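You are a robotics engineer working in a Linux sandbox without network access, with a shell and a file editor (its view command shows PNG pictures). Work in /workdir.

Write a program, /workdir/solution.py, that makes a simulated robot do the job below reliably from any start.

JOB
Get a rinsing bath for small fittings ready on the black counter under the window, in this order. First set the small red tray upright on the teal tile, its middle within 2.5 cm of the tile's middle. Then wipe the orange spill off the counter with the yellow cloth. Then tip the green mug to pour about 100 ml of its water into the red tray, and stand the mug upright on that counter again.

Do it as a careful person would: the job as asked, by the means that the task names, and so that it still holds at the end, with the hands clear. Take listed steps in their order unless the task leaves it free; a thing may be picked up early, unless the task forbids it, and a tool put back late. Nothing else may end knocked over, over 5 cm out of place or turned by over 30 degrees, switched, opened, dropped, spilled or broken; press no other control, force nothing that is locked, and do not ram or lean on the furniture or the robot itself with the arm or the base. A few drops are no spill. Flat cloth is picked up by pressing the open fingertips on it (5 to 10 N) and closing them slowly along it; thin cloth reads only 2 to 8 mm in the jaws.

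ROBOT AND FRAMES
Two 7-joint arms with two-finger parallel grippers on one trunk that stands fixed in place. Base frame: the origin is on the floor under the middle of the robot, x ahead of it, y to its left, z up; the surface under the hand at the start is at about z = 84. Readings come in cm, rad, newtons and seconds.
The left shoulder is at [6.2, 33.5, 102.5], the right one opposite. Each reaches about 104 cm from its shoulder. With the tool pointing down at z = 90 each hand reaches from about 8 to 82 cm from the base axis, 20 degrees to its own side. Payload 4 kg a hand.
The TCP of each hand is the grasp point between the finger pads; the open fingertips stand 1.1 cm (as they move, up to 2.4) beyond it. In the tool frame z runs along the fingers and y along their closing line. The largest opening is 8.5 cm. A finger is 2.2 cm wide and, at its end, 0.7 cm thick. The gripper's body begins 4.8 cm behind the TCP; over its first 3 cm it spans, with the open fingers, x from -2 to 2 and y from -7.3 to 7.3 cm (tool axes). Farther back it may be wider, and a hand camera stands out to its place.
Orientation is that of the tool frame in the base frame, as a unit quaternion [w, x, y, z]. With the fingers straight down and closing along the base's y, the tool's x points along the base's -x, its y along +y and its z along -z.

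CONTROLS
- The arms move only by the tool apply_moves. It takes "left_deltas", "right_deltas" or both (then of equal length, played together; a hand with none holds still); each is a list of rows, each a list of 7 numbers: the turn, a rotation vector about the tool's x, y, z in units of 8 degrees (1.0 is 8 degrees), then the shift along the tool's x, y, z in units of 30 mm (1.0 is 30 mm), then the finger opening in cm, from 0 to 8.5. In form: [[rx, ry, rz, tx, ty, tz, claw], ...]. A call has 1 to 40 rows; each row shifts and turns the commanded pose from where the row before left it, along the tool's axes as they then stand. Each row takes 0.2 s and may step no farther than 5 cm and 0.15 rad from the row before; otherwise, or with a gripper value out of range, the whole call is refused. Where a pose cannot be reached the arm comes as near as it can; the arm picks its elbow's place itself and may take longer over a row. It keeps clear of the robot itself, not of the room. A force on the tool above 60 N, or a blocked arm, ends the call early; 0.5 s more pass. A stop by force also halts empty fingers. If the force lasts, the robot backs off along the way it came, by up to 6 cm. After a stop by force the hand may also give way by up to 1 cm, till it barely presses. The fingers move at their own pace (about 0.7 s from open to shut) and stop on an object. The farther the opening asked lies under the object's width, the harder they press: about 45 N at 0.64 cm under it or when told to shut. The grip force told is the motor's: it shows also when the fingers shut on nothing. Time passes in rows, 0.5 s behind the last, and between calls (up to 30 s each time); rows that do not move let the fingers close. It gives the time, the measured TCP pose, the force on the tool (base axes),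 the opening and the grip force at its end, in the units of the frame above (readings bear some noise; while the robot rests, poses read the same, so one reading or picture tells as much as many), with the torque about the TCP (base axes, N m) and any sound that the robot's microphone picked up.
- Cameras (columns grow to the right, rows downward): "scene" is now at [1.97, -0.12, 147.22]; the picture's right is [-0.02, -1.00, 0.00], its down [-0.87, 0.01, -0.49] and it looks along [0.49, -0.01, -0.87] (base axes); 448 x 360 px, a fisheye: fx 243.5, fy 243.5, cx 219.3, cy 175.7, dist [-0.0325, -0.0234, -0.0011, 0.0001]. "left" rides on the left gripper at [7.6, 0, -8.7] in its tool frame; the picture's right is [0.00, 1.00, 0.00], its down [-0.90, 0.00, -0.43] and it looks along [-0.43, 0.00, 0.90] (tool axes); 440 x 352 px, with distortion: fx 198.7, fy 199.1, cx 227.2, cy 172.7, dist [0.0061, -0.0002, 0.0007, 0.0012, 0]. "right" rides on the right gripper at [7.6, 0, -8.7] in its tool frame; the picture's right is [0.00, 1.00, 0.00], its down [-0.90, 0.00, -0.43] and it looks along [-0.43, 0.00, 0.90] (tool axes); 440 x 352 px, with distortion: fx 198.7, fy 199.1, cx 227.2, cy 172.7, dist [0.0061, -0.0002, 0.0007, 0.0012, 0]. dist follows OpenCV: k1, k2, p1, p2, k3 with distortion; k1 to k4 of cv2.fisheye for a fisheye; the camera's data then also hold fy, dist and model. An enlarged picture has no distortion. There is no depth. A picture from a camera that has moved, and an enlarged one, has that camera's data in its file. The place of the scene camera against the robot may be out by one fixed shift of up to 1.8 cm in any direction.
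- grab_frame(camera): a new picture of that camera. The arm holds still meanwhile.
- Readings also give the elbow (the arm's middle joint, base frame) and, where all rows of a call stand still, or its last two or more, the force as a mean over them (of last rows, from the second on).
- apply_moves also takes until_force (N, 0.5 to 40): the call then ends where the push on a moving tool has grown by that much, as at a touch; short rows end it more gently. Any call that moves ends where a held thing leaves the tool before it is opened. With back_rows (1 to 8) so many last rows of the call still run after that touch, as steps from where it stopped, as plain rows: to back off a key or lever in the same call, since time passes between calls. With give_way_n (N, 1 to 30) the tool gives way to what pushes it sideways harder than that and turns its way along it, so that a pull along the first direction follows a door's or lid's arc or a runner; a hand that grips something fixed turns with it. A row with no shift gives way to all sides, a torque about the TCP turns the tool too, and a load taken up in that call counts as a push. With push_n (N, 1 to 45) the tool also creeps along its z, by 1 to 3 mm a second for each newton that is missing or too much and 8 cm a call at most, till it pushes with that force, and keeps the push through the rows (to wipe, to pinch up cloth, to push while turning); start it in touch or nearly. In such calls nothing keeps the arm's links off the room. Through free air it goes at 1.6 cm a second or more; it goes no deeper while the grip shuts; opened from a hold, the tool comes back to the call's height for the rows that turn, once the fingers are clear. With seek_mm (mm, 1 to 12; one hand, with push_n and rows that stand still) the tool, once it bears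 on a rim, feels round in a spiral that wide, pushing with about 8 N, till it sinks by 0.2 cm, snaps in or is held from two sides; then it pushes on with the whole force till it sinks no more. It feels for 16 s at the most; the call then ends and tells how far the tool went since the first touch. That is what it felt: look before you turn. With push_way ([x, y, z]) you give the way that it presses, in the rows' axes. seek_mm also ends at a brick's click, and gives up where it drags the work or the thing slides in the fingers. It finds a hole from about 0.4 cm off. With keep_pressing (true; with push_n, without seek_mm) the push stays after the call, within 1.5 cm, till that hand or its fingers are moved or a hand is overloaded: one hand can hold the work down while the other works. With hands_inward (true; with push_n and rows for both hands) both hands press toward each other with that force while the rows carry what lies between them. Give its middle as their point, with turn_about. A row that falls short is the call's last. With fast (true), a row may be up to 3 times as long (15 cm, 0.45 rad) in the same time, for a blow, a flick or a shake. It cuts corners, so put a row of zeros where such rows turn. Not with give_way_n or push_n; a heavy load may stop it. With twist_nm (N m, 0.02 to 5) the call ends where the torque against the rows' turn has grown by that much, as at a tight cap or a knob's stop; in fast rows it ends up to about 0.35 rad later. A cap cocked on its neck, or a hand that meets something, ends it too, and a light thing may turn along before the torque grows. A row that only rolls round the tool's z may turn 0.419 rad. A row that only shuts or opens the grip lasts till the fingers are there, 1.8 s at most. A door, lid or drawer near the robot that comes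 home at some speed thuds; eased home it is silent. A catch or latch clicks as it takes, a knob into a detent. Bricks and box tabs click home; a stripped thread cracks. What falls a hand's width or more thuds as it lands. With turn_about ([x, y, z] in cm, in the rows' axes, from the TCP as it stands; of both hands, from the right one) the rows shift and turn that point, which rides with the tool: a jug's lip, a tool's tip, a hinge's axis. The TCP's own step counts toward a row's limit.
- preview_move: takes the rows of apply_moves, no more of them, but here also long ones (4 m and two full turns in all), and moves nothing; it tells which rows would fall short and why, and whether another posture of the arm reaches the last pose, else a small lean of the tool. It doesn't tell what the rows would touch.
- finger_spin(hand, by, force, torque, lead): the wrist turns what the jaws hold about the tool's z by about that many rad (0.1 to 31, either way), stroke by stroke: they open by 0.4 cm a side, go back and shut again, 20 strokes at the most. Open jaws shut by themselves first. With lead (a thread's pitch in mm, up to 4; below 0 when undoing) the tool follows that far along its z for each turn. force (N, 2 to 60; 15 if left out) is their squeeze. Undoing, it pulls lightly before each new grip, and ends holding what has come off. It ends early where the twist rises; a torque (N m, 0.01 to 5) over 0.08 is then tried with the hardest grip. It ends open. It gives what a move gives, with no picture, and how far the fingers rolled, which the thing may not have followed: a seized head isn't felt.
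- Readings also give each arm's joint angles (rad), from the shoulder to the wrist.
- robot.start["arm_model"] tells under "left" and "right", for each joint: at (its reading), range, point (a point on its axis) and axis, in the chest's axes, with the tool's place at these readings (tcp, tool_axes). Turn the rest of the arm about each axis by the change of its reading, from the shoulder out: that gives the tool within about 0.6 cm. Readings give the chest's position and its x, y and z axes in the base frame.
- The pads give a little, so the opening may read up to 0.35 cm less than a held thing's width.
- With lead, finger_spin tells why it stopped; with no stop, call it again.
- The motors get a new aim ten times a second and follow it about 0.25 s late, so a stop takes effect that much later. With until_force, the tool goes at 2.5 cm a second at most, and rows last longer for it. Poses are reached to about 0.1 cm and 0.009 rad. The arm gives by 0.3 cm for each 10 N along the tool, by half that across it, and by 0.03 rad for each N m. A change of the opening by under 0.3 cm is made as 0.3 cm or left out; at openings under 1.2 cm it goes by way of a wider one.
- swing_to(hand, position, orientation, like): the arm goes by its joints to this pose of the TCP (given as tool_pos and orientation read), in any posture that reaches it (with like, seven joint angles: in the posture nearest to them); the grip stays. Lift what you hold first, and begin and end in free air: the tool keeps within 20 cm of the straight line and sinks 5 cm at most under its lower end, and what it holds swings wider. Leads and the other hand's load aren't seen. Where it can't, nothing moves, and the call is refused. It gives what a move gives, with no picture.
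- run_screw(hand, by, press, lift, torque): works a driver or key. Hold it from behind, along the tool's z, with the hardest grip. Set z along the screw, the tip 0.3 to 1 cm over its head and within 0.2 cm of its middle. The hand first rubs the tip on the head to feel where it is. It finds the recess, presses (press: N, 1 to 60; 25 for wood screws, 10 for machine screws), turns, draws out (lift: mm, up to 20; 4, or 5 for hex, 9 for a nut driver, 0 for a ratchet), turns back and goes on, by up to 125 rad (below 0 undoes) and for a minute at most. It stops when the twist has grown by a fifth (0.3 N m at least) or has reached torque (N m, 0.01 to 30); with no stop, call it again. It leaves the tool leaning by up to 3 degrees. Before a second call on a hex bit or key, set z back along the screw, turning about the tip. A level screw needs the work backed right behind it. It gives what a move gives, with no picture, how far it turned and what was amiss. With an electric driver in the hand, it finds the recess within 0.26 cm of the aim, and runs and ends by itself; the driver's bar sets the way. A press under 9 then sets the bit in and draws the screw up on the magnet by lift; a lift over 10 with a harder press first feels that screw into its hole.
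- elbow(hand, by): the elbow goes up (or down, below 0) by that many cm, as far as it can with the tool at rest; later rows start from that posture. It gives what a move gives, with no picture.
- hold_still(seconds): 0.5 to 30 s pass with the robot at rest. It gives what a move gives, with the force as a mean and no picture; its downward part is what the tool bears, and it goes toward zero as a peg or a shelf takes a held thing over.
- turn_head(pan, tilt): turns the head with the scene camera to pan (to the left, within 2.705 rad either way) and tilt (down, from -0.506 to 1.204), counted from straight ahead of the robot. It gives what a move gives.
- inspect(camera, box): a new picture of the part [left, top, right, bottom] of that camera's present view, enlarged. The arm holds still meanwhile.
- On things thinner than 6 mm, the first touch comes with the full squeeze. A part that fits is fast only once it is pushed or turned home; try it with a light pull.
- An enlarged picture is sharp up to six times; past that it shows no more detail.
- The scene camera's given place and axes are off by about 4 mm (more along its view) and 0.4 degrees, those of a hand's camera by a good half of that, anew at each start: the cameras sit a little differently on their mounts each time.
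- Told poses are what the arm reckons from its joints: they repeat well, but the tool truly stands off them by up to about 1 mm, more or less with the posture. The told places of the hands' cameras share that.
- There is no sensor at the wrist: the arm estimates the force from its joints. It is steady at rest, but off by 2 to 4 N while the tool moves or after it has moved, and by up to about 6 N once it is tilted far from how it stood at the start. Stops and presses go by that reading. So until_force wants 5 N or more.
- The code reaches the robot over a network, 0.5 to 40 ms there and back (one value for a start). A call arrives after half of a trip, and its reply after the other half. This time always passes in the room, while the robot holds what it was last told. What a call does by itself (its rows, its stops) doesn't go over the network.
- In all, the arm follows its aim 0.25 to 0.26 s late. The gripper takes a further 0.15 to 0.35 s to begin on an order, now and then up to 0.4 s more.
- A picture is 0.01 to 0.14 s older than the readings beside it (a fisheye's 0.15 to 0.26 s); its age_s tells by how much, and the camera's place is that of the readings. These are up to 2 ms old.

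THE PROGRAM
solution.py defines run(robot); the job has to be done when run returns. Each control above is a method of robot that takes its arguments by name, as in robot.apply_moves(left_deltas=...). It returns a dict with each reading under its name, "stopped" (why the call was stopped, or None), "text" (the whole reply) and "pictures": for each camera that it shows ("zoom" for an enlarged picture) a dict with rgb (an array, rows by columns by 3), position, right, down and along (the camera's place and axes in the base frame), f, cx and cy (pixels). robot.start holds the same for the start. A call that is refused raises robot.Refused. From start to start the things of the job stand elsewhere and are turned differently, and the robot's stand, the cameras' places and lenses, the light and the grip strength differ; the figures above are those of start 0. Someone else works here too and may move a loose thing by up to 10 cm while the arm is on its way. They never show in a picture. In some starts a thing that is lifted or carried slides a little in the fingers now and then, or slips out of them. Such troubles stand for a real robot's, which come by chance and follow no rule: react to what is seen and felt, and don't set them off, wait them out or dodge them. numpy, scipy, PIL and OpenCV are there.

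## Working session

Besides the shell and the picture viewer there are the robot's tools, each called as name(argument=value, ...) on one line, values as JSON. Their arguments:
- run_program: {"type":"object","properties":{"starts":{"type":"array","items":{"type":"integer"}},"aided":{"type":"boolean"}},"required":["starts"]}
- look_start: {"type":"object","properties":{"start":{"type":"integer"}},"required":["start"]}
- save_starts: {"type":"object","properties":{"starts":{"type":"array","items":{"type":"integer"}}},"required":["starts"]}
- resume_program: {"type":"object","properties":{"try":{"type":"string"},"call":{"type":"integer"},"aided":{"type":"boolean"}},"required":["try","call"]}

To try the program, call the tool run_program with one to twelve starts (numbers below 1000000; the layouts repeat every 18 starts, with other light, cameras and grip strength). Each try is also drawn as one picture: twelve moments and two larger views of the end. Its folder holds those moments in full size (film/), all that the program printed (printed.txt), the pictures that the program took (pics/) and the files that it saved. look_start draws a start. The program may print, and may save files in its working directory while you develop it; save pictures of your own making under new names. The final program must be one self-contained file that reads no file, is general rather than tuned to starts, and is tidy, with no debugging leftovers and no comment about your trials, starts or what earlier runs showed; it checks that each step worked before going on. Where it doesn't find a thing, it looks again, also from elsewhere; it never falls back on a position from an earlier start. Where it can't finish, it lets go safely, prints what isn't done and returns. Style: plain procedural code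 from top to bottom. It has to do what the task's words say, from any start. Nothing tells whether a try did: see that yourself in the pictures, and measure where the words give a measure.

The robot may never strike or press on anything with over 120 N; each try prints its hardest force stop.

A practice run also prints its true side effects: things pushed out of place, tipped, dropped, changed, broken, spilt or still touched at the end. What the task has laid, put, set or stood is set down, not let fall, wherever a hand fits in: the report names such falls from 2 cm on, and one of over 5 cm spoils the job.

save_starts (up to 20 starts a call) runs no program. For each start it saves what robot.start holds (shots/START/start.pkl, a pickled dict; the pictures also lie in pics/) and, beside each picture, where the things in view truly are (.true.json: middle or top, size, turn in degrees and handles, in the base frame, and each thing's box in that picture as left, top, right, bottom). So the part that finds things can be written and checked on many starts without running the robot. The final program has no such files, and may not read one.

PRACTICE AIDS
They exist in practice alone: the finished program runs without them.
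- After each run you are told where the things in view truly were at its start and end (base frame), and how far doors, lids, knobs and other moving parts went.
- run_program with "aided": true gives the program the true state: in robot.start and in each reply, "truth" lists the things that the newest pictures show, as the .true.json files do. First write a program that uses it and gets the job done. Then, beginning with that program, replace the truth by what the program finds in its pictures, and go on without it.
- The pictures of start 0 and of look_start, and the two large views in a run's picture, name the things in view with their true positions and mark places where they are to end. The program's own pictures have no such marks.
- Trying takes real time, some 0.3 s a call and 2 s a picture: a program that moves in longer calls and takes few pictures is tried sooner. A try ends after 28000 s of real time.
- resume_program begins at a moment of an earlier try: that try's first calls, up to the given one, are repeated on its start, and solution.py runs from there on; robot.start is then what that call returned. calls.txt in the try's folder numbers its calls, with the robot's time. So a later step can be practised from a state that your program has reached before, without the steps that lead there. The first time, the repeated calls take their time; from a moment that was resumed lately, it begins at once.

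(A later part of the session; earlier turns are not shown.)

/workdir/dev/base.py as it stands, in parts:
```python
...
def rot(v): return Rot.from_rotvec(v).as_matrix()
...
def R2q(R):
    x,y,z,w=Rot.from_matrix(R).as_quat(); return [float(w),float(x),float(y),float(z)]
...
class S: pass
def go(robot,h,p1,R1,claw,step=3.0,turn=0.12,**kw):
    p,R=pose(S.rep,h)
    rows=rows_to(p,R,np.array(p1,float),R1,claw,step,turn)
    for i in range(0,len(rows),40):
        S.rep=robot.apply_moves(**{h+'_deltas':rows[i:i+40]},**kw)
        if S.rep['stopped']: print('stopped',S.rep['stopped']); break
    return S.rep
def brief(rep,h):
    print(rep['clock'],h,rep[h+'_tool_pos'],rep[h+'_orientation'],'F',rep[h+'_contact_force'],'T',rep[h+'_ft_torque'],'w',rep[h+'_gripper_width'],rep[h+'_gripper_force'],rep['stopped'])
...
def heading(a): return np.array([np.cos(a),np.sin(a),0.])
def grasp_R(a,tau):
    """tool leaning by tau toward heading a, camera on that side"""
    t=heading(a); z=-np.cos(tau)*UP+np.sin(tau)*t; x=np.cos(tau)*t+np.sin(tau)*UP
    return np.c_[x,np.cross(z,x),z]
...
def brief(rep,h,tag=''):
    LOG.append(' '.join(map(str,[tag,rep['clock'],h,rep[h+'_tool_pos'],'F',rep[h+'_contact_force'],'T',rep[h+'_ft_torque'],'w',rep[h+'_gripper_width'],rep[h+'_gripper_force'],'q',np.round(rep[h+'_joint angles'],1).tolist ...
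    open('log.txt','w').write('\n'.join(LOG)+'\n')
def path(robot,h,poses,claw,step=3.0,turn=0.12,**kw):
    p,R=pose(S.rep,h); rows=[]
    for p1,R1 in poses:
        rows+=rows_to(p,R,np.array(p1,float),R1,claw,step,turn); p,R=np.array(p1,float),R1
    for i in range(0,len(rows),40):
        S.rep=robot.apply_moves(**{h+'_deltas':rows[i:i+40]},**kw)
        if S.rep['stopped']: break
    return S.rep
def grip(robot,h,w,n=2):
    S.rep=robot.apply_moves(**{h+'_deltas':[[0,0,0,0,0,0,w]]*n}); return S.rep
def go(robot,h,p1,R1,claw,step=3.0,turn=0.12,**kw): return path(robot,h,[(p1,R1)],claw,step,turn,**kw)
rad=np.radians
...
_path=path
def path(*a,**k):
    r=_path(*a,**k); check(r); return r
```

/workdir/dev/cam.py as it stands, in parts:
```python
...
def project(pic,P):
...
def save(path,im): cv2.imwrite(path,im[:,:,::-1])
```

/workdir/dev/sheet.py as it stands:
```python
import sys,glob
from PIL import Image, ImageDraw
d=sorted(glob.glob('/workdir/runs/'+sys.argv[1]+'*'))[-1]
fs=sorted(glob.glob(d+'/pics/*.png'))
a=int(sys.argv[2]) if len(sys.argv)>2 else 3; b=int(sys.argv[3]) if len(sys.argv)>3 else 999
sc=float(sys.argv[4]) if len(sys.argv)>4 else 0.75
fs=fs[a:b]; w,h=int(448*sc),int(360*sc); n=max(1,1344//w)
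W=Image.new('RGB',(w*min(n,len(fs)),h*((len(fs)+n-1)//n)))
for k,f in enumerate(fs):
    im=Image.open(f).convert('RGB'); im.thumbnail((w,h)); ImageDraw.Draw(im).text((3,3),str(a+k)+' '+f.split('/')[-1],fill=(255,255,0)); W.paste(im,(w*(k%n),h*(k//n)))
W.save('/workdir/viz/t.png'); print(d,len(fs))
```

```bash
cd /workdir/dev && python3 sheet.py 006 3 99 0.6; cut -c1-170 ../runs/006*/log.txt | sed 's/None \[\]//; s/right //'
```

```text
/workdir/runs/006_start8 26
ready 7.8 left [31.59, 58.98, 114.52] F [1.8, -1.0, 0.4] T [0.15, 0.45, 0.03] w 8.52 0.1 q [-0.7, 0.0, 0.1, 1.5, -0.0, 1.5, 0.0] 
ready 14.4 [31.6, -58.97, 114.51] F [0.7, 1.9, -1.1] T [-0.3, 0.02, 0.15] w 8.52 0.1 q [-0.6, 0.0, 0.2, 1.5, -0.0, 1.5, 0.0] 
 25.6 [71.91, -39.47, 99.15] F [0.5, -0.5, -1.5] T [0.1, 0.05, 0.12] w 3.51 0.1 q [-0.2, 0.7, -0.1, 1.2, 0.1, 1.0, 0.1] 
 26.7 [74.89, -39.47, 91.32] F [0.8, 0.4, 0.0] T [-0.05, -0.01, 0.08] w 3.51 0.0 q [-0.2, 0.8, -0.1, 1.2, 0.1, 0.8, 0.1] 
 29.1 [74.94, -39.4, 87.26] F [0.0, 2.0, -0.5] T [-0.29, -0.07, 0.16] w 3.51 0.1 q [-0.2, 0.8, -0.1, 1.2, 0.1, 0.7, 0.1] 
shut 31.3 [74.96, -39.31, 87.27] F [0.7, 1.3, -0.5] T [-0.16, -0.01, 0.14] w 0.39 36.0 q [-0.2, 0.8, -0.1, 1.2, 0.1, 0.7, 0.1] 
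 32.2 [74.93, -39.43, 90.31] F [-0.9, 0.9, -4.5] T [-0.15, -0.28, 0.16] w 0.39 36.1 q [-0.2, 0.8, -0.1, 1.2, 0.1, 0.8, 0.1] 
{'name': 'tag tray', 'centre': [74.9, -46.2, 88.8], 'size': [14.0, 10.0, 3.5], 'yaw': -90.0, 'tilt': 0, 'foot_top_z': [87.0, 90.5]}
 35.4 [51.31, -28.58, 90.04] F [0.2, -0.4, -0.4] T [0.05, 0.19, 0.16] w 0.39 36.2 q [-0.7, 0.7, -0.8, 1.7, 0.2, 0.9, 1.4] 
 37.7 [51.37, -28.57, 88.14] F [0.6, -0.5, 0.5] T [0.0, 0.17, 0.25] w 0.39 35.7 q [-0.6, 0.7, -0.8, 1.8, 0.2, 0.8, 1.4] stopped in row 9 (right hand): the force on 
 40.1 [51.32, -28.67, 96.3] F [0.6, -1.4, 0.0] T [0.16, 0.2, 0.16] w 3.48 0.1 q [-0.7, 0.6, -0.9, 1.6, 0.1, 1.1, 1.4] 
{'name': 'tag tray', 'centre': [58.1, -29.2, 86.6], 'size': [14.0, 10.0, 3.5], 'yaw': -5.0, 'tilt': 0, 'foot_top_z': [84.9, 88.4]}
 44.1 [61.2, 0.01, 102.27] F [1.4, 0.4, -2.1] T [-0.22, 0.12, 0.06] w 3.48 0.1 q [0.5, 0.6, -0.2, 1.1, 0.4, 1.2, -0.8] 
 45.0 [63.32, 0.01, 99.28] F [0.3, 0.1, -1.0] T [0.03, -0.11, 0.23] w 3.48 0.0 q [0.5, 0.7, -0.2, 1.1, 0.4, 1.1, -0.8] 
 47.1 [63.11, 0.05, 95.32] F [-0.7, 0.9, -1.2] T [-0.1, -0.07, 0.25] w 3.48 0.0 q [0.5, 0.7, -0.2, 1.2, 0.4, 1.0, -0.8] 
shut 48.6 [63.11, 0.01, 95.31] F [-0.7, 0.2, -0.4] T [-0.47, -0.11, 0.24] w 0.69 39.5 q [0.5, 0.7, -0.2, 1.2, 0.4, 1.0, -0.8] 
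 49.5 [63.25, -0.0, 97.34] F [1.7, 2.3, -4.6] T [-0.15, 0.11, -0.15] w 0.63 40.0 q [0.5, 0.7, -0.2, 1.1, 0.4, 1.1, -0.8] 
{'name': 'mug', 'centre': [65.4, -5.2, 91.8], 'size': [14.3, 10.0, 12.0], 'yaw': 156.0, 'tilt': 3, 'foot_top_z': [85.4, 98.1]}
 51.9 [57.97, -11.36, 97.25] F [0.5, 0.9, -4.0] T [0.03, 0.18, 0.05] w 0.63 39.1 q [0.3, 0.5, -0.3, 1.6, 0.4, 0.8, -0.7] 
 55.2 [58.03, -20.33, 100.33] F [0.0, 0.9, -3.4] T [-0.05, 0.2, 0.29] w 0.63 39.6 q [-0.8, 0.6, -1.0, 1.8, -0.4, 0.6, 0.2] 
45 58.4 [57.99, -20.35, 99.78] F [-0.4, 1.3, -4.7] T [0.01, -0.03, 0.26] w 0.63 40.0 q [-0.8, 0.6, -1.0, 1.8, -0.4, 0.6, 0.3] 
{'name': 'mug', 'centre': [60.2, -20.2, 92.2], 'size': [14.3, 10.0, 12.0], 'yaw': 163.0, 'tilt': 47, 'foot_top_z': [82.6, 101.7]}
50 62.6 [58.0, -20.89, 100.4] F [0.9, -0.1, -4.2] T [-0.06, 0.03, 0.5] w 0.63 39.3 q [-0.9, 0.7, -1.0, 1.8, -0.5, 0.6, 0.3] 
{'name': 'mug', 'centre': [60.2, -20.1, 92.9], 'size': [14.3, 10.0, 12.0], 'yaw': 164.0, 'tilt': 52, 'foot_top_z': [83.3, 102.4]}
55 66.7 [58.07, -21.52, 101.0] F [0.9, 1.1, -2.4] T [-0.29, 0.14, 0.31] w 0.63 39.6 q [-0.9, 0.8, -1.1, 1.8, -0.5, 0.6, 0.4] 
{'name': 'mug', 'centre': [60.3, -20.1, 93.5], 'size': [14.3, 10.0, 12.0], 'yaw': 166.0, 'tilt': 57, 'foot_top_z': [84.0, 103.0]}
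60 70.7 [57.95, -22.22, 101.48] F [0.9, -0.7, -3.8] T [-0.12, 0.05, 0.66] w 0.63 39.0 q [-1.0, 0.8, -1.1, 1.8, -0.6, 0.6, 0.4] 
{'name': 'mug', 'centre': [60.1, -20.1, 94.2], 'size': [14.3, 10.0, 12.0], 'yaw': 168.0, 'tilt': 62, 'foot_top_z': [84.8, 103.6]}
65 74.8 [58.02, -22.97, 101.99] F [0.7, -1.7, -2.1] T [-0.12, 0.02, 0.7] w 0.63 39.0 q [-1.0, 0.9, -1.1, 1.8, -0.6, 0.7, 0.4] 
{'name': 'mug', 'centre': [60.2, -20.2, 94.9], 'size': [14.3, 10.0, 12.0], 'yaw': 170.0, 'tilt': 67, 'foot_top_z': [85.7, 104.1]}
70 78.9 [58.03, -23.72, 102.27] F [0.3, -0.5, -0.7] T [-0.31, 0.17, 0.55] w 0.63 39.5 q [-1.1, 1.0, -1.1, 1.8, -0.6, 0.7, 0.5] 
{'name': 'mug', 'centre': [60.2, -20.4, 95.5], 'size': [14.3, 10.0, 12.0], 'yaw': 172.0, 'tilt': 72, 'foot_top_z': [86.5, 104.4]}
 83.8 [57.94, -11.33, 97.21] F [-0.2, 0.9, -2.8] T [-0.11, -0.21, 0.25] w 0.63 38.5 q [0.3, 0.5, -0.2, 1.6, 0.4, 0.8, -0.7] 
 86.1 [63.19, -0.04, 97.27] F [0.2, 2.0, -3.1] T [-0.07, 0.04, -0.03] w 0.63 39.2 q [0.5, 0.7, -0.2, 1.1, 0.4, 1.1, -0.8] 
 88.5 [63.23, 0.05, 95.54] F [0.0, 1.6, -1.5] T [-0.19, 0.01, 0.23] w 0.63 39.2 q [0.5, 0.7, -0.2, 1.2, 0.4, 1.0, -0.8] stopped in row 9 (right hand): the force on 
 90.9 [63.14, 0.06, 103.27] F [0.4, 1.1, -0.3] T [-0.22, 0.15, -0.1] w 3.48 0.1 q [0.5, 0.7, -0.2, 1.0, 0.4, 1.2, -0.8] 
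[{'name': 'tag tray', 'centre': [58.1, -29.2, 86.6], 'size': [14.0, 10.0, 3.5], 'yaw': -5.0, 'tilt': 0, 'foot_top_z': [84.9, 88.4]}, {'name': 'wall tile', 'centre': [58.0
 93.6 [54.88, -29.2, 102.96] F [0.0, 1.9, 0.0] T [-0.37, -0.03, 0.0] w 8.52 0.0 q [-0.1, 0.2, -0.2, 1.8, 0.1, 0.7, -0.2] 
```

View /workdir/viz/t.png

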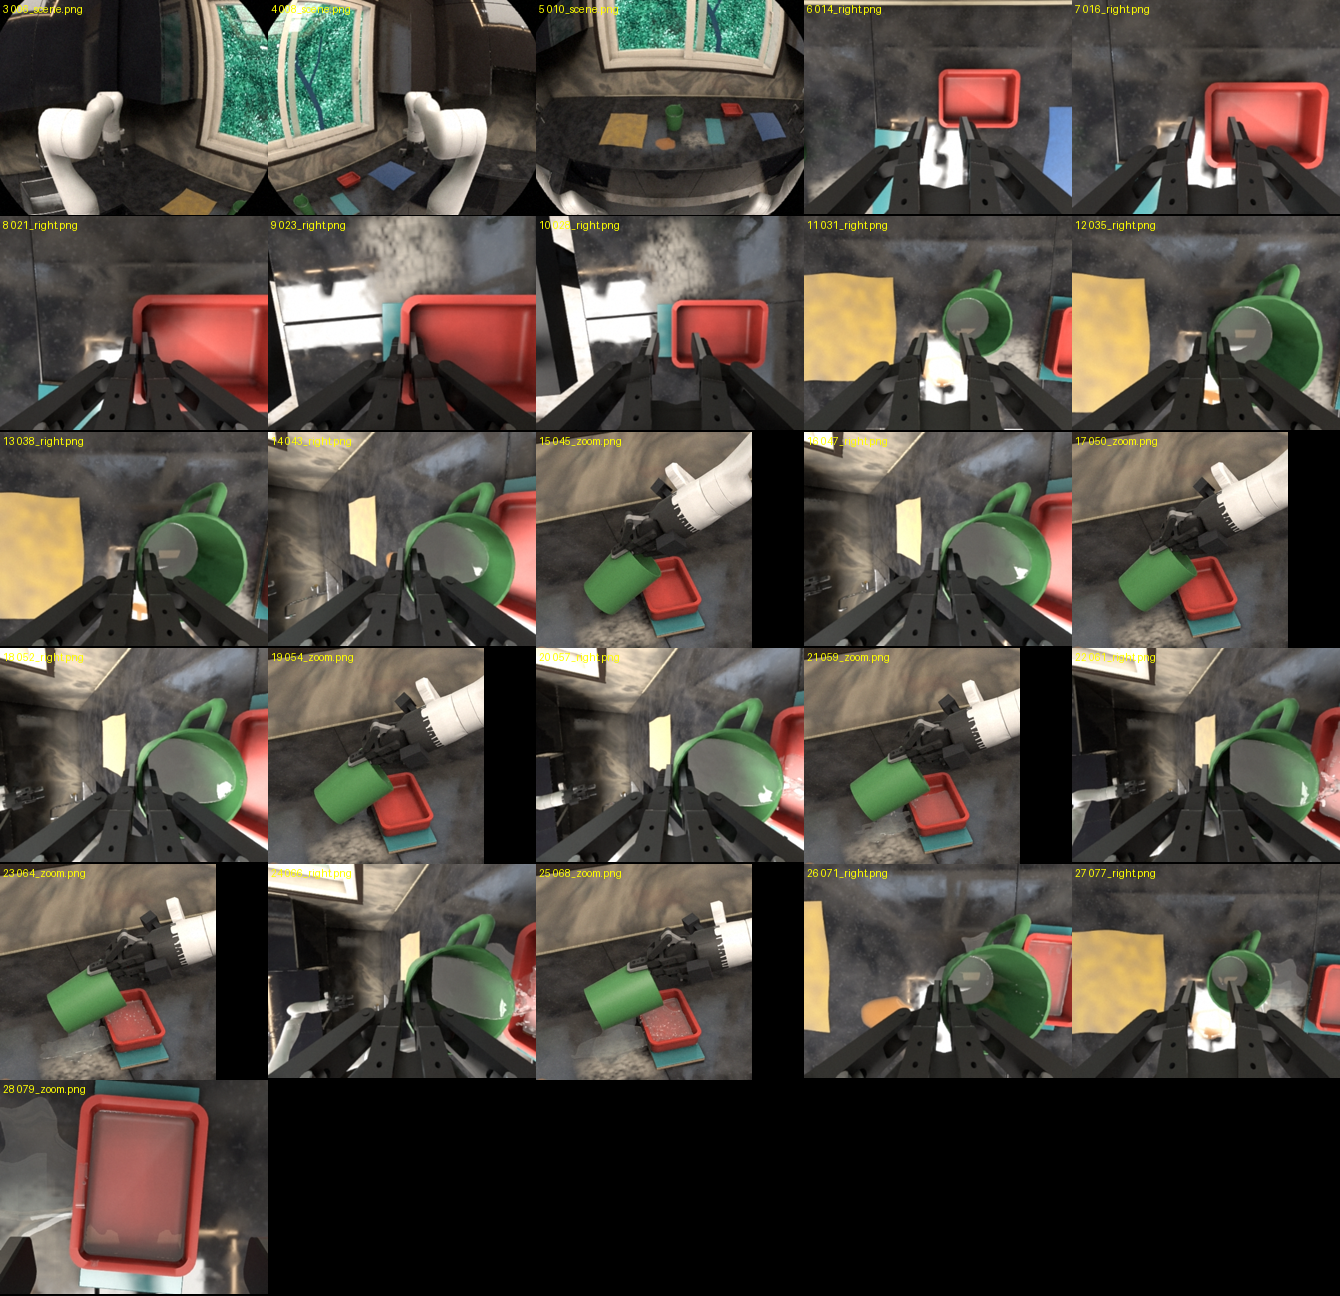

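```bash
cd /workdir/runs/006_start8/pics; python3 -c "
from PIL import Image
fs=['057_right','059_zoom','062_right','064_zoom','066_right','079_zoom']
W=Image.new('RGB',(448*3,448+352))
for k,(f,x,y) in enumerate([('057_right',0,448),('059_zoom',0,0),('062_right',448,448),('064_zoom',448,0),('079_zoom',896,448),('068_zoom',896,0)]): W.paste(Image.open(f+'.png'),(x,y))
W.save('/workdir/viz/t.png')"
```

```text
Traceback (most recent call last):
  File "<string>", line 5, in <module>
    for k,(f,x,y) in enumerate([('057_right',0,448),('059_zoom',0,0),('062_right',448,448),('064_zoom',448,0),('079_zoom',896,448),('068_zoom',896,0)]): W.paste(Image.open(f+'.png'),(x,y))
                                                                                                                                                                 ~~~~~~~~~~^^^^^^^^^^
FileNotFoundError: [Errno 2] No such file or directory: '062_right.png'
```

View /workdir/viz/t.png

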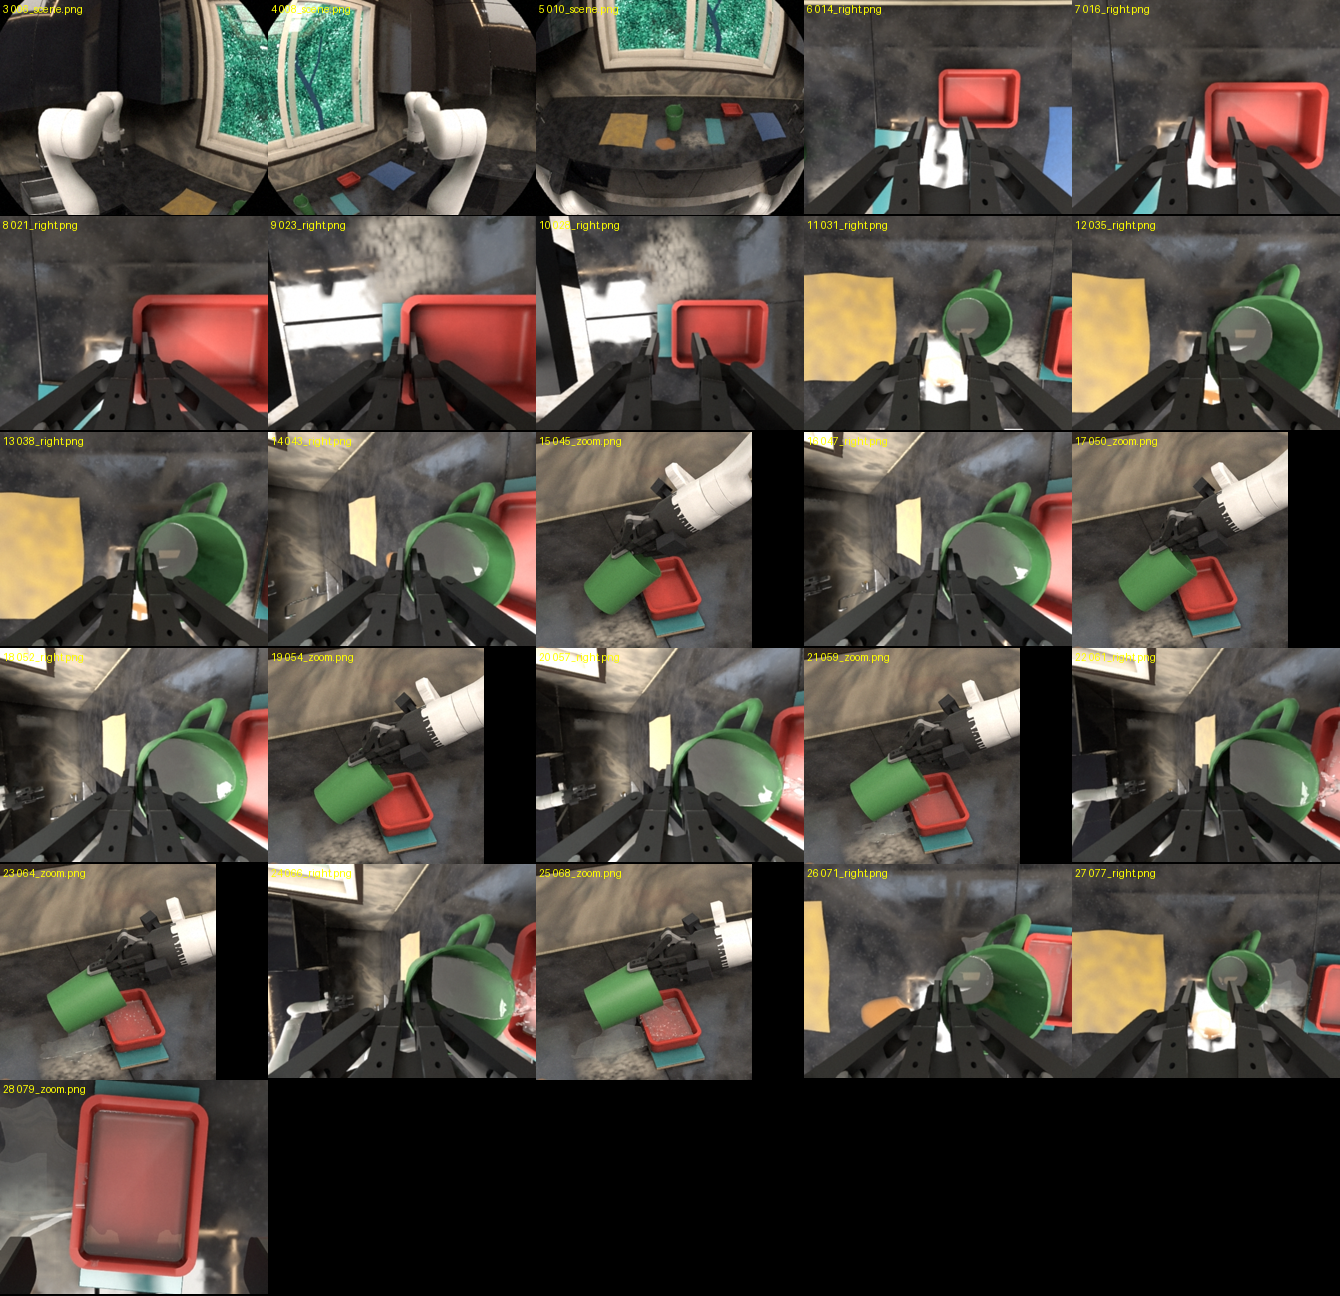

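```bash
cd /workdir/dev; cat > pick.py <<'EOF'
import sys,glob
from PIL import Image
d=sorted(glob.glob('/workdir/runs/'+sys.argv[1]+'*'))[-1]
fs=sorted(glob.glob(d+'/pics/*.png')); idx=[int(a) for a in sys.argv[2:]]
n=min(3,len(idx)); W=Image.new('RGB',(448*n,380*((len(idx)+2)//3)))
for k,i in enumerate(idx):
    im=Image.open(fs[i]); im.thumbnail((448,380)); W.paste(im,(448*(k%3),380*(k//3)))
W.save('/workdir/viz/t.png')
EOF
python3 pick.py 006 21 23 25 20 24 28
```

```text
(no output)
```

View /workdir/viz/t.png

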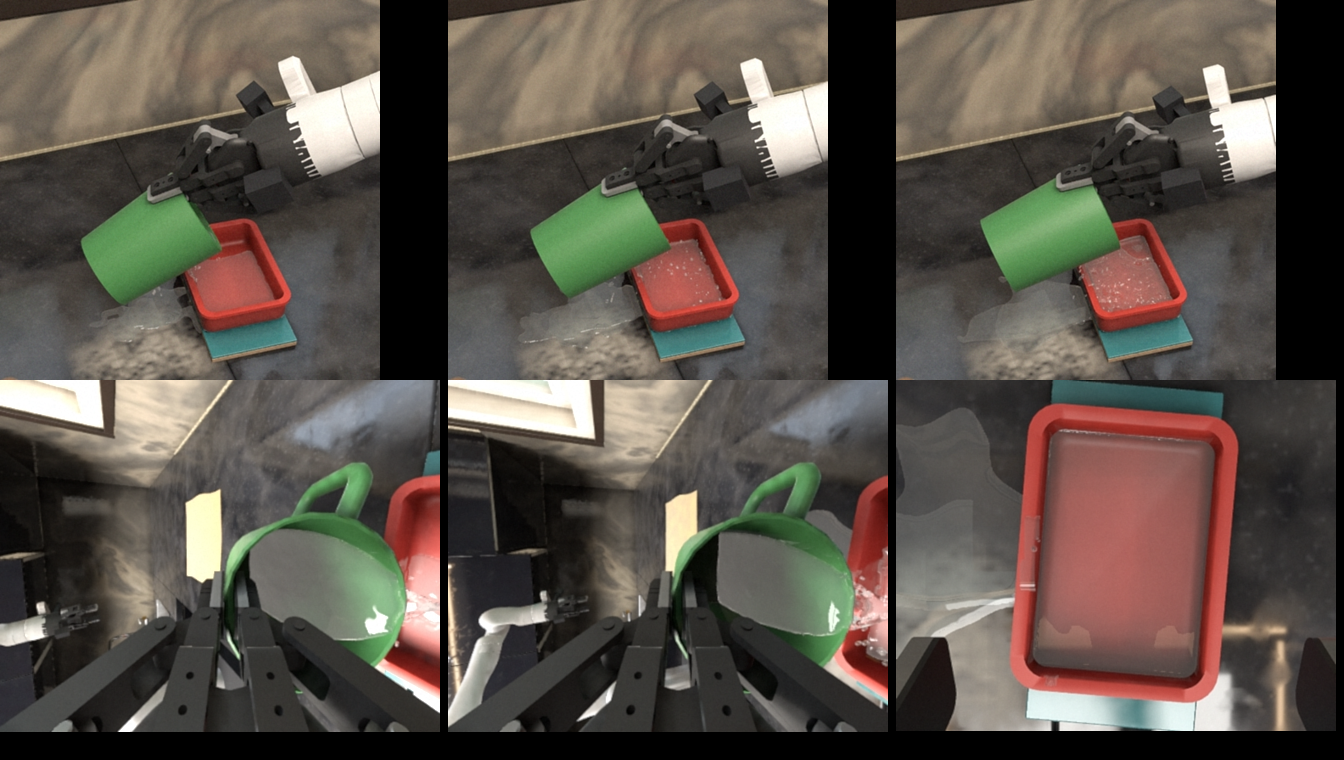

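```bash
cd /workdir/dev; sed -n 26,36p ../runs/006*/calls.txt | tr '\n' ';'; cat > p4.py <<'EOF'
CAM=np.array([7.6,0,-8.7])
def run(robot):
    S.rep=robot.start; h='right'
    tile=np.array([58,-29.2,84.9]); m=np.array([63.24,-4.83,84])
    R=grasp_R(0,rad(20)); g=m+[0,4.85,11.3]
    lip0=m+[0,-4.9,12]
    def at(lip,phi):
        Q=rot([phi,0,0]); return lip+Q@(g-lip0),Q@R
    Rl=grasp_R(rad(-20),rad(95))
    pl=np.array([36,-14,93.])-Rl@CAM
    S.rep=robot.swing_to(hand='left',position=[35,10,105],orientation=R2q(grasp_R(rad(-40),rad(50)))); brief(S.rep,'left')
    Rl=grasp_R(rad(-35),rad(90)); pl=np.array([34,-12,97.])-Rl@CAM
    r=_path(robot,'left',[(pl,Rl)],8.5); brief(r,'left')
    r=path(robot,h,[at(tile+[0,2,12],rad(25)),at(tile+[0,0,9.5],rad(50))],0,step=1.5,turn=0.06); brief(r,h)
    robot.grab_frame(camera='left')
    for a in (55,57,59,61,63,68):
        r=go(robot,h,*at(tile+[0,0,9],rad(a)),0,step=1.5,turn=0.1)
        robot.inspect(camera='left',box=[170,90,310,200])
        r=S.rep=robot.hold_still(seconds=0.5); robot.inspect(camera='left',box=[170,90,310,200])
    r=path(robot,h,[at(tile+[0,0,9.5],rad(50))],0,step=1.5,turn=0.12); brief(r,h)
EOF
cat base.py p4.py > ../solution.py
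```

```text
26 45.0 s apply_moves;27 47.1 s apply_moves;28 48.6 s apply_moves;29 48.6 s grab_frame;30 49.5 s apply_moves;31 49.6 s grab_frame;32 51.9 s apply_moves;33 55.2 s apply_moves;34 55.9 s apply_moves;35 55.9 s grab_frame;36 58.4 s hold_still;
```

resume_program(try="runs/006_start8", call=32, aided=true)

```text
start 8: the program ran to its end; ended at 74 s after 29 calls; force stops 0; side effects: mug tipped; spilled 6 ml or g; mug is still touched; something was spilt; picture: runs/007_start8/film.png
truly, at the start (base frame, cm): tag tray middle [74.9, -46.1, 85.7], turned -90.0 degrees; wall tile middle [58.0, -29.2, 84.4], turned 175.0 degrees; polishing cloth middle [60.1, 24.9, 84.1], its own corners [[46.8, 38.5, 84.1], [46.4, 12.5, 84.1], [72.7, 11.7, 84.1], [73.1, 37.8, 84.1]], 100% lying open; mug middle [65.2, -5.7, 90.0], turned 156.0 degrees; window counter top [63.0, -25.0, 84.0], turned -90.0 degrees
truly, at the end (base frame, cm): tag tray middle [58.1, -29.2, 86.6], turned -5.0 degrees; wall tile middle [58.0, -29.2, 84.4], turned 175.0 degrees; polishing cloth middle [60.1, 24.9, 84.1], its own corners [[46.8, 38.5, 84.1], [46.4, 12.5, 84.1], [72.7, 11.7, 84.1], [73.1, 37.8, 84.1]], 100% lying open; mug middle [60.3, -21.6, 93.8], turned 164.0 degrees; window counter top [63.0, -25.0, 84.0], turned -90.0 degrees
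```

```bash
cd /workdir/dev && ls ../runs/007*/pics/*.png | wc -l; python3 sheet.py 007 -13 99 0.74; cut -c1-170 ../runs/007*/log.txt | sed 's/None \[\]//; s/right //'
```

```text
13
/workdir/runs/007_start8 13
 56.4 left [34.96, 10.02, 105.04] F [0.7, -0.9, 1.3] T [0.19, 0.09, -0.06] w 8.52 0.0 q [0.0, -0.3, -0.4, 2.5, -1.3, 0.3, 1.3] 
 58.5 left [35.61, 7.17, 103.31] F [-0.1, 1.5, 0.3] T [-0.15, 0.0, -0.1] w 8.52 0.0 q [-0.2, -0.3, -0.8, 2.5, -2.1, 0.3, 2.1] None ['left hand out of reach, approached as
 62.3 [58.05, -22.33, 101.46] F [0.9, -0.3, -2.8] T [-0.08, 0.29, 0.4] w 0.63 39.3 q [-0.9, 0.7, -1.0, 1.8, -0.5, 0.7, 0.3] 
 74.1 [58.09, -22.39, 101.41] F [0.9, -1.4, -1.9] T [-0.08, 0.1, 0.46] w 0.63 39.1 q [-0.9, 0.7, -1.0, 1.8, -0.5, 0.7, 0.3] 
```

View /workdir/viz/t.png

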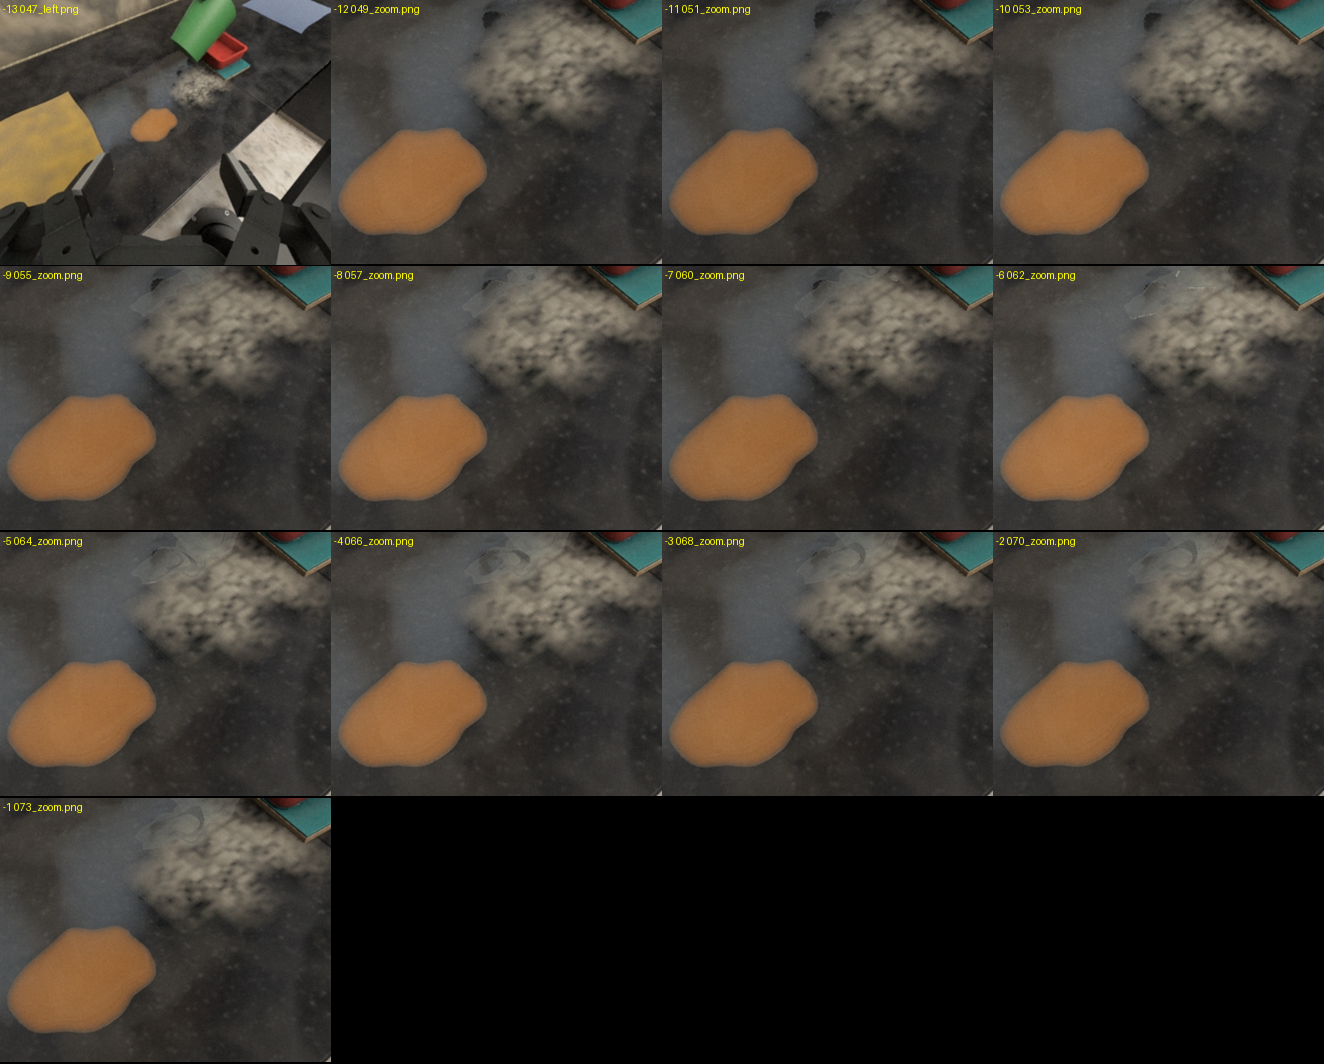

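```bash
cd /workdir/dev; python3 - <<'EOF'
s=open('p4.py').read()
a=s.index("    Rl=grasp_R(rad(-20)"); b=s.index("    r=path(robot,h,[at(tile+[0,2,12]")
s=s[:a]+"""    z=heading(rad(-48)); x=heading(rad(-138)); Rl=np.c_[x,np.cross(z,x),z]
    grip(robot,'left',0)
    S.rep=robot.swing_to(hand='left',position=[44,-14,104],orientation=R2q(Rl)); brief(S.rep,'left')
    r=_path(robot,'left',[([44,-14,92.5],Rl)],0); brief(r,'left')
"""+s[b:]
s=s.replace("    robot.grab_frame(camera='left')\n","    pic=robot.grab_frame(camera='left')['pictures']['left']; u,v=project(pic,tile+[0,3,6]); box=[int(u-60),int(v-70),int(u+60),int(v+70)]\n").replace("[170,90,310,200]","box")
open('p4.py','w').write(s)
EOF
cat base.py cam.py p4.py > ../solution.py
```

```text
(no output)
```

resume_program(try="runs/006_start8", call=32, aided=true)

```text
start 8: the program ran to its end; ended at 81 s after 30 calls; force stops 0; side effects: mug tipped; spilled 8 ml or g; mug is still touched; something was spilt; picture: runs/008_start8/film.png
truly, at the start (base frame, cm): tag tray middle [74.9, -46.1, 85.7], turned -90.0 degrees; wall tile middle [58.0, -29.2, 84.4], turned 175.0 degrees; polishing cloth middle [60.1, 24.9, 84.1], its own corners [[46.8, 38.5, 84.1], [46.4, 12.5, 84.1], [72.7, 11.7, 84.1], [73.1, 37.8, 84.1]], 100% lying open; mug middle [65.2, -5.7, 90.0], turned 156.0 degrees; window counter top [63.0, -25.0, 84.0], turned -90.0 degrees
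truly, at the end (base frame, cm): tag tray middle [58.1, -29.2, 86.6], turned -5.0 degrees; wall tile middle [58.0, -29.2, 84.4], turned 175.0 degrees; polishing cloth middle [60.1, 24.9, 84.1], its own corners [[46.8, 38.5, 84.1], [46.4, 12.5, 84.1], [72.7, 11.7, 84.1], [73.1, 37.8, 84.1]], 100% lying open; mug middle [60.2, -21.6, 93.8], turned 164.0 degrees; window counter top [63.0, -25.0, 84.0], turned -90.0 degrees
```

```bash
cd /workdir/dev && python3 -c "
import glob
from PIL import Image
fs=sorted(glob.glob('/workdir/runs/008*/pics/*.png'))
W=Image.new('RGB',(1320,300*3))
for k,f in enumerate([fs[0]]+fs[2:]):
    im=Image.open(f).rotate(-90,expand=True); im.thumbnail((330,300)); W.paste(im,(330*(k%4),300*(k//4)))
W.save('/workdir/viz/t.png')"; cut -c1-170 ../runs/008*/log.txt | sed 's/None \[\]//; s/right //'
```

```text
 64.0 left [44.02, -13.96, 104.0] F [1.2, 2.3, 0.0] T [0.09, -0.07, -0.37] w 0.0 31.7 q [0.9, 0.7, -0.0, 2.4, -0.1, -1.5, 1.6] 
 65.3 left [43.99, -14.04, 92.43] F [0.6, 1.6, 1.4] T [0.1, 0.1, -0.3] w 0.0 31.7 q [0.9, 1.1, -0.0, 2.3, -0.1, -1.8, 1.6] 
 69.0 [58.02, -22.44, 101.51] F [1.4, 1.1, -3.4] T [-0.19, 0.12, 0.53] w 0.63 39.4 q [-0.9, 0.7, -1.0, 1.8, -0.5, 0.7, 0.3] 
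 80.9 [57.97, -22.4, 101.38] F [1.5, -1.2, -1.3] T [-0.2, 0.43, 0.68] w 0.63 39.5 q [-0.9, 0.7, -1.0, 1.8, -0.5, 0.7, 0.3] 
```

View /workdir/viz/t.png

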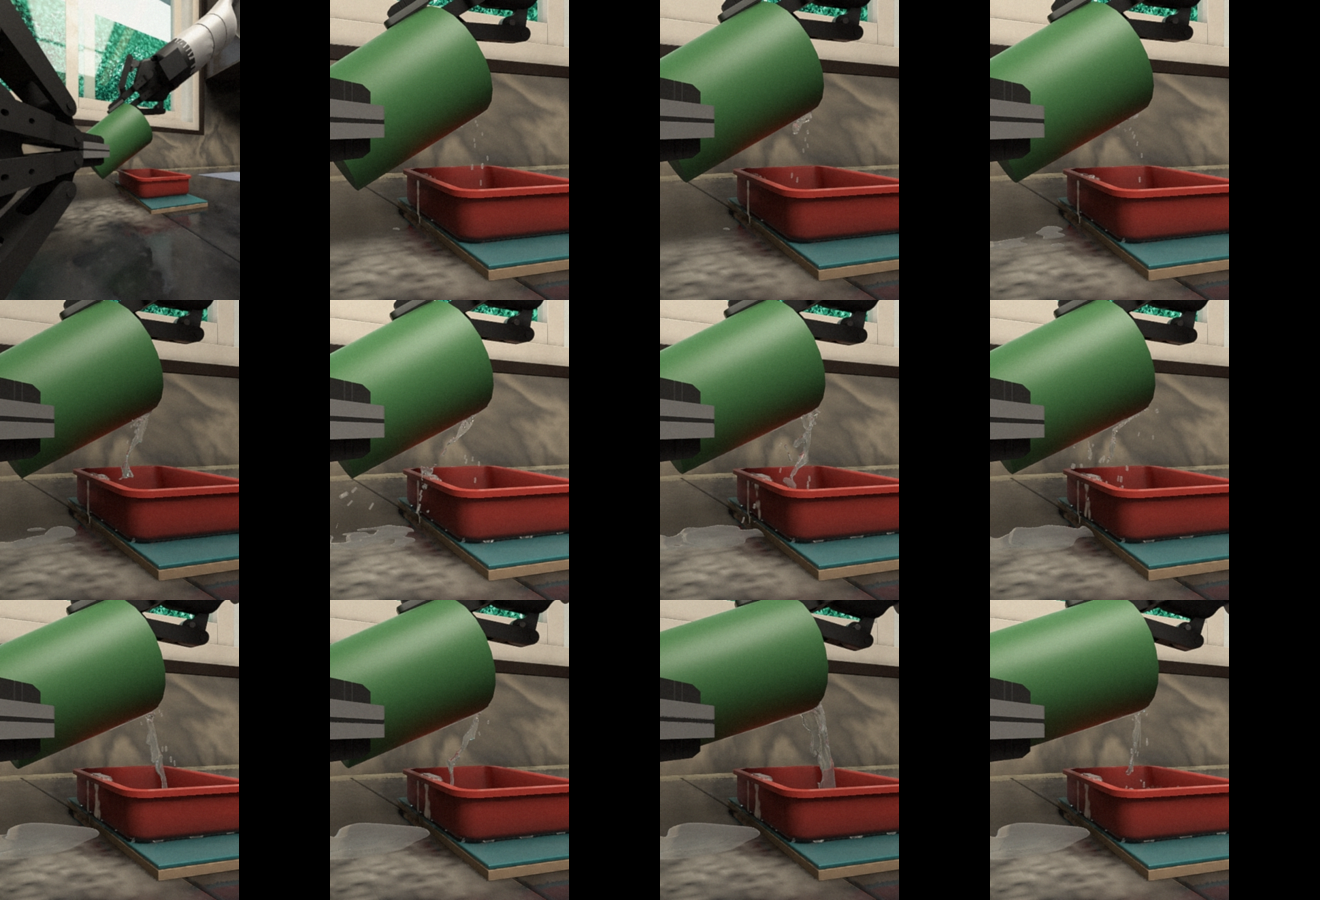

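```bash
cd /workdir/dev; cat > t2.py <<'EOF'
from cam import *
from collections import defaultdict
st=defaultdict(list)
for i in range(18):
    s=pickle.load(open(f'../shots/{i}/start.pkl','rb'))
    T={o['name']:o for c in ('scene','left','right') for o in json.load(open(f'../shots/{i}/pics/000_{c}.true.json'))['things']}
    c=np.array(T['window counter']['top'])
    for cam in ('scene','left','right'):
        pic=s['pictures'][cam]; rgb=cv2.GaussianBlur(pic['rgb'],(0,0),1).astype(np.float32)
        def samp(P):
            uv=np.round(project(pic,P)).astype(int); ok=(uv[:,0]>0)&(uv[:,0]<439)&(uv[:,1]>0)&(uv[:,1]<351); return rgb[uv[ok,1],uv[ok,0]]
        g=lambda a,b,z=0: np.array([[x,y,z] for x in np.linspace(-a,a,15) for y in np.linspace(-b,b,15)])
        ref=samp(c+g(25,70)); ref=np.median(ref,0); gain=ref.mean()/ref
        st['gain'].append([*gain,ref.mean(),0])
        m=T['mug']; a=np.radians(m['yaw'])
        for n,P in dict(tray=T['tag tray']['centre']+g(2,4),tile=T['wall tile']['centre']+g(2.5,2.5,.5),cloth=T['polishing cloth']['centre']+g(9,9),spill=c+[-12,25.4,0]+g(1.5,1.5),mug=np.array(m['centre'])+[2.15*np.cos(a),2.15*np.sin(a),2]+g(2,2),wall=c+[32,0,10]+g(0,50),blue=c+[-3,-50,0]+g(8,8)).items():
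            v=samp(P)
            if len(v)<100: continue
            v=np.median(v,0)
            h0=cv2.cvtColor(v.reshape(1,1,3)/255,cv2.COLOR_RGB2HSV)[0,0]; h1=cv2.cvtColor((v*gain).reshape(1,1,3)/255,cv2.COLOR_RGB2HSV)[0,0]
            if n!='wall' and h0[1]<0.35: continue
            st[n].append([(h0[0]+60)%360-60,h0[1],h0[2],(h1[0]+60)%360-60,h1[1]])
np.set_printoptions(precision=2,suppress=True,linewidth=150)
for n,v in st.items():
    v=np.array(v); print(n,len(v),'min',v.min(0),'p10',np.percentile(v,10,0),'p90',np.percentile(v,90,0),'max',v.max(0))
EOF
python3 t2.py
```

```text
gain 54 min [ 0.87  0.96  0.95 42.33  0.  ] p10 [ 0.9   0.99  1.   44.5   0.  ] p90 [ 0.98  1.02  1.12 67.23  0.  ] max [ 1.1   1.04  1.17 80.17  0.  ]
tray 48 min [2.24 0.44 0.34 1.45 0.35] p10 [3.55 0.67 0.53 2.78 0.65] p90 [6.06 0.77 0.84 4.97 0.72] max [9.47 0.79 1.   5.73 0.74]
tile 47 min [166.67   0.35   0.41 181.     0.44] p10 [171.98   0.38   0.45 182.17   0.46] p90 [185.44   0.52   0.67 189.44   0.57] max [189.11   0.61   0.89 195.     0.57]
cloth 41 min [32.41  0.41  0.47 34.59  0.36] p10 [34.17  0.47  0.5  39.23  0.4 ] p90 [39.8   0.58  0.73 45.11  0.49] max [53.54  0.62  0.83 47.12  0.5 ]
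spill 47 min [23.86  0.47  0.55 23.63  0.41] p10 [25.34  0.55  0.58 27.07  0.5 ] p90 [29.84  0.65  0.84 32.53  0.58] max [35.87  0.67  0.97 37.5   0.59]
wall 45 min [-12.     0.05   0.15 -55.42   0.01] p10 [22.5   0.09  0.16 16.81  0.01] p90 [ 42.     0.29   0.46 157.83   0.15] max [220.     0.38   0.51 280.24   0.17]
mug 28 min [ 87.43   0.36   0.29 118.75   0.27] p10 [105.09   0.42   0.31 119.81   0.4 ] p90 [117.79   0.48   0.44 126.69   0.46] max [129.47   0.51   0.47 131.89   0.46]
blue 21 min [215.05   0.35   0.4  214.88   0.43] p10 [215.71   0.36   0.44 215.57   0.44] p90 [219.69   0.49   0.69 220.32   0.53] max [220.75   0.52   0.77 223.87   0.56]
```

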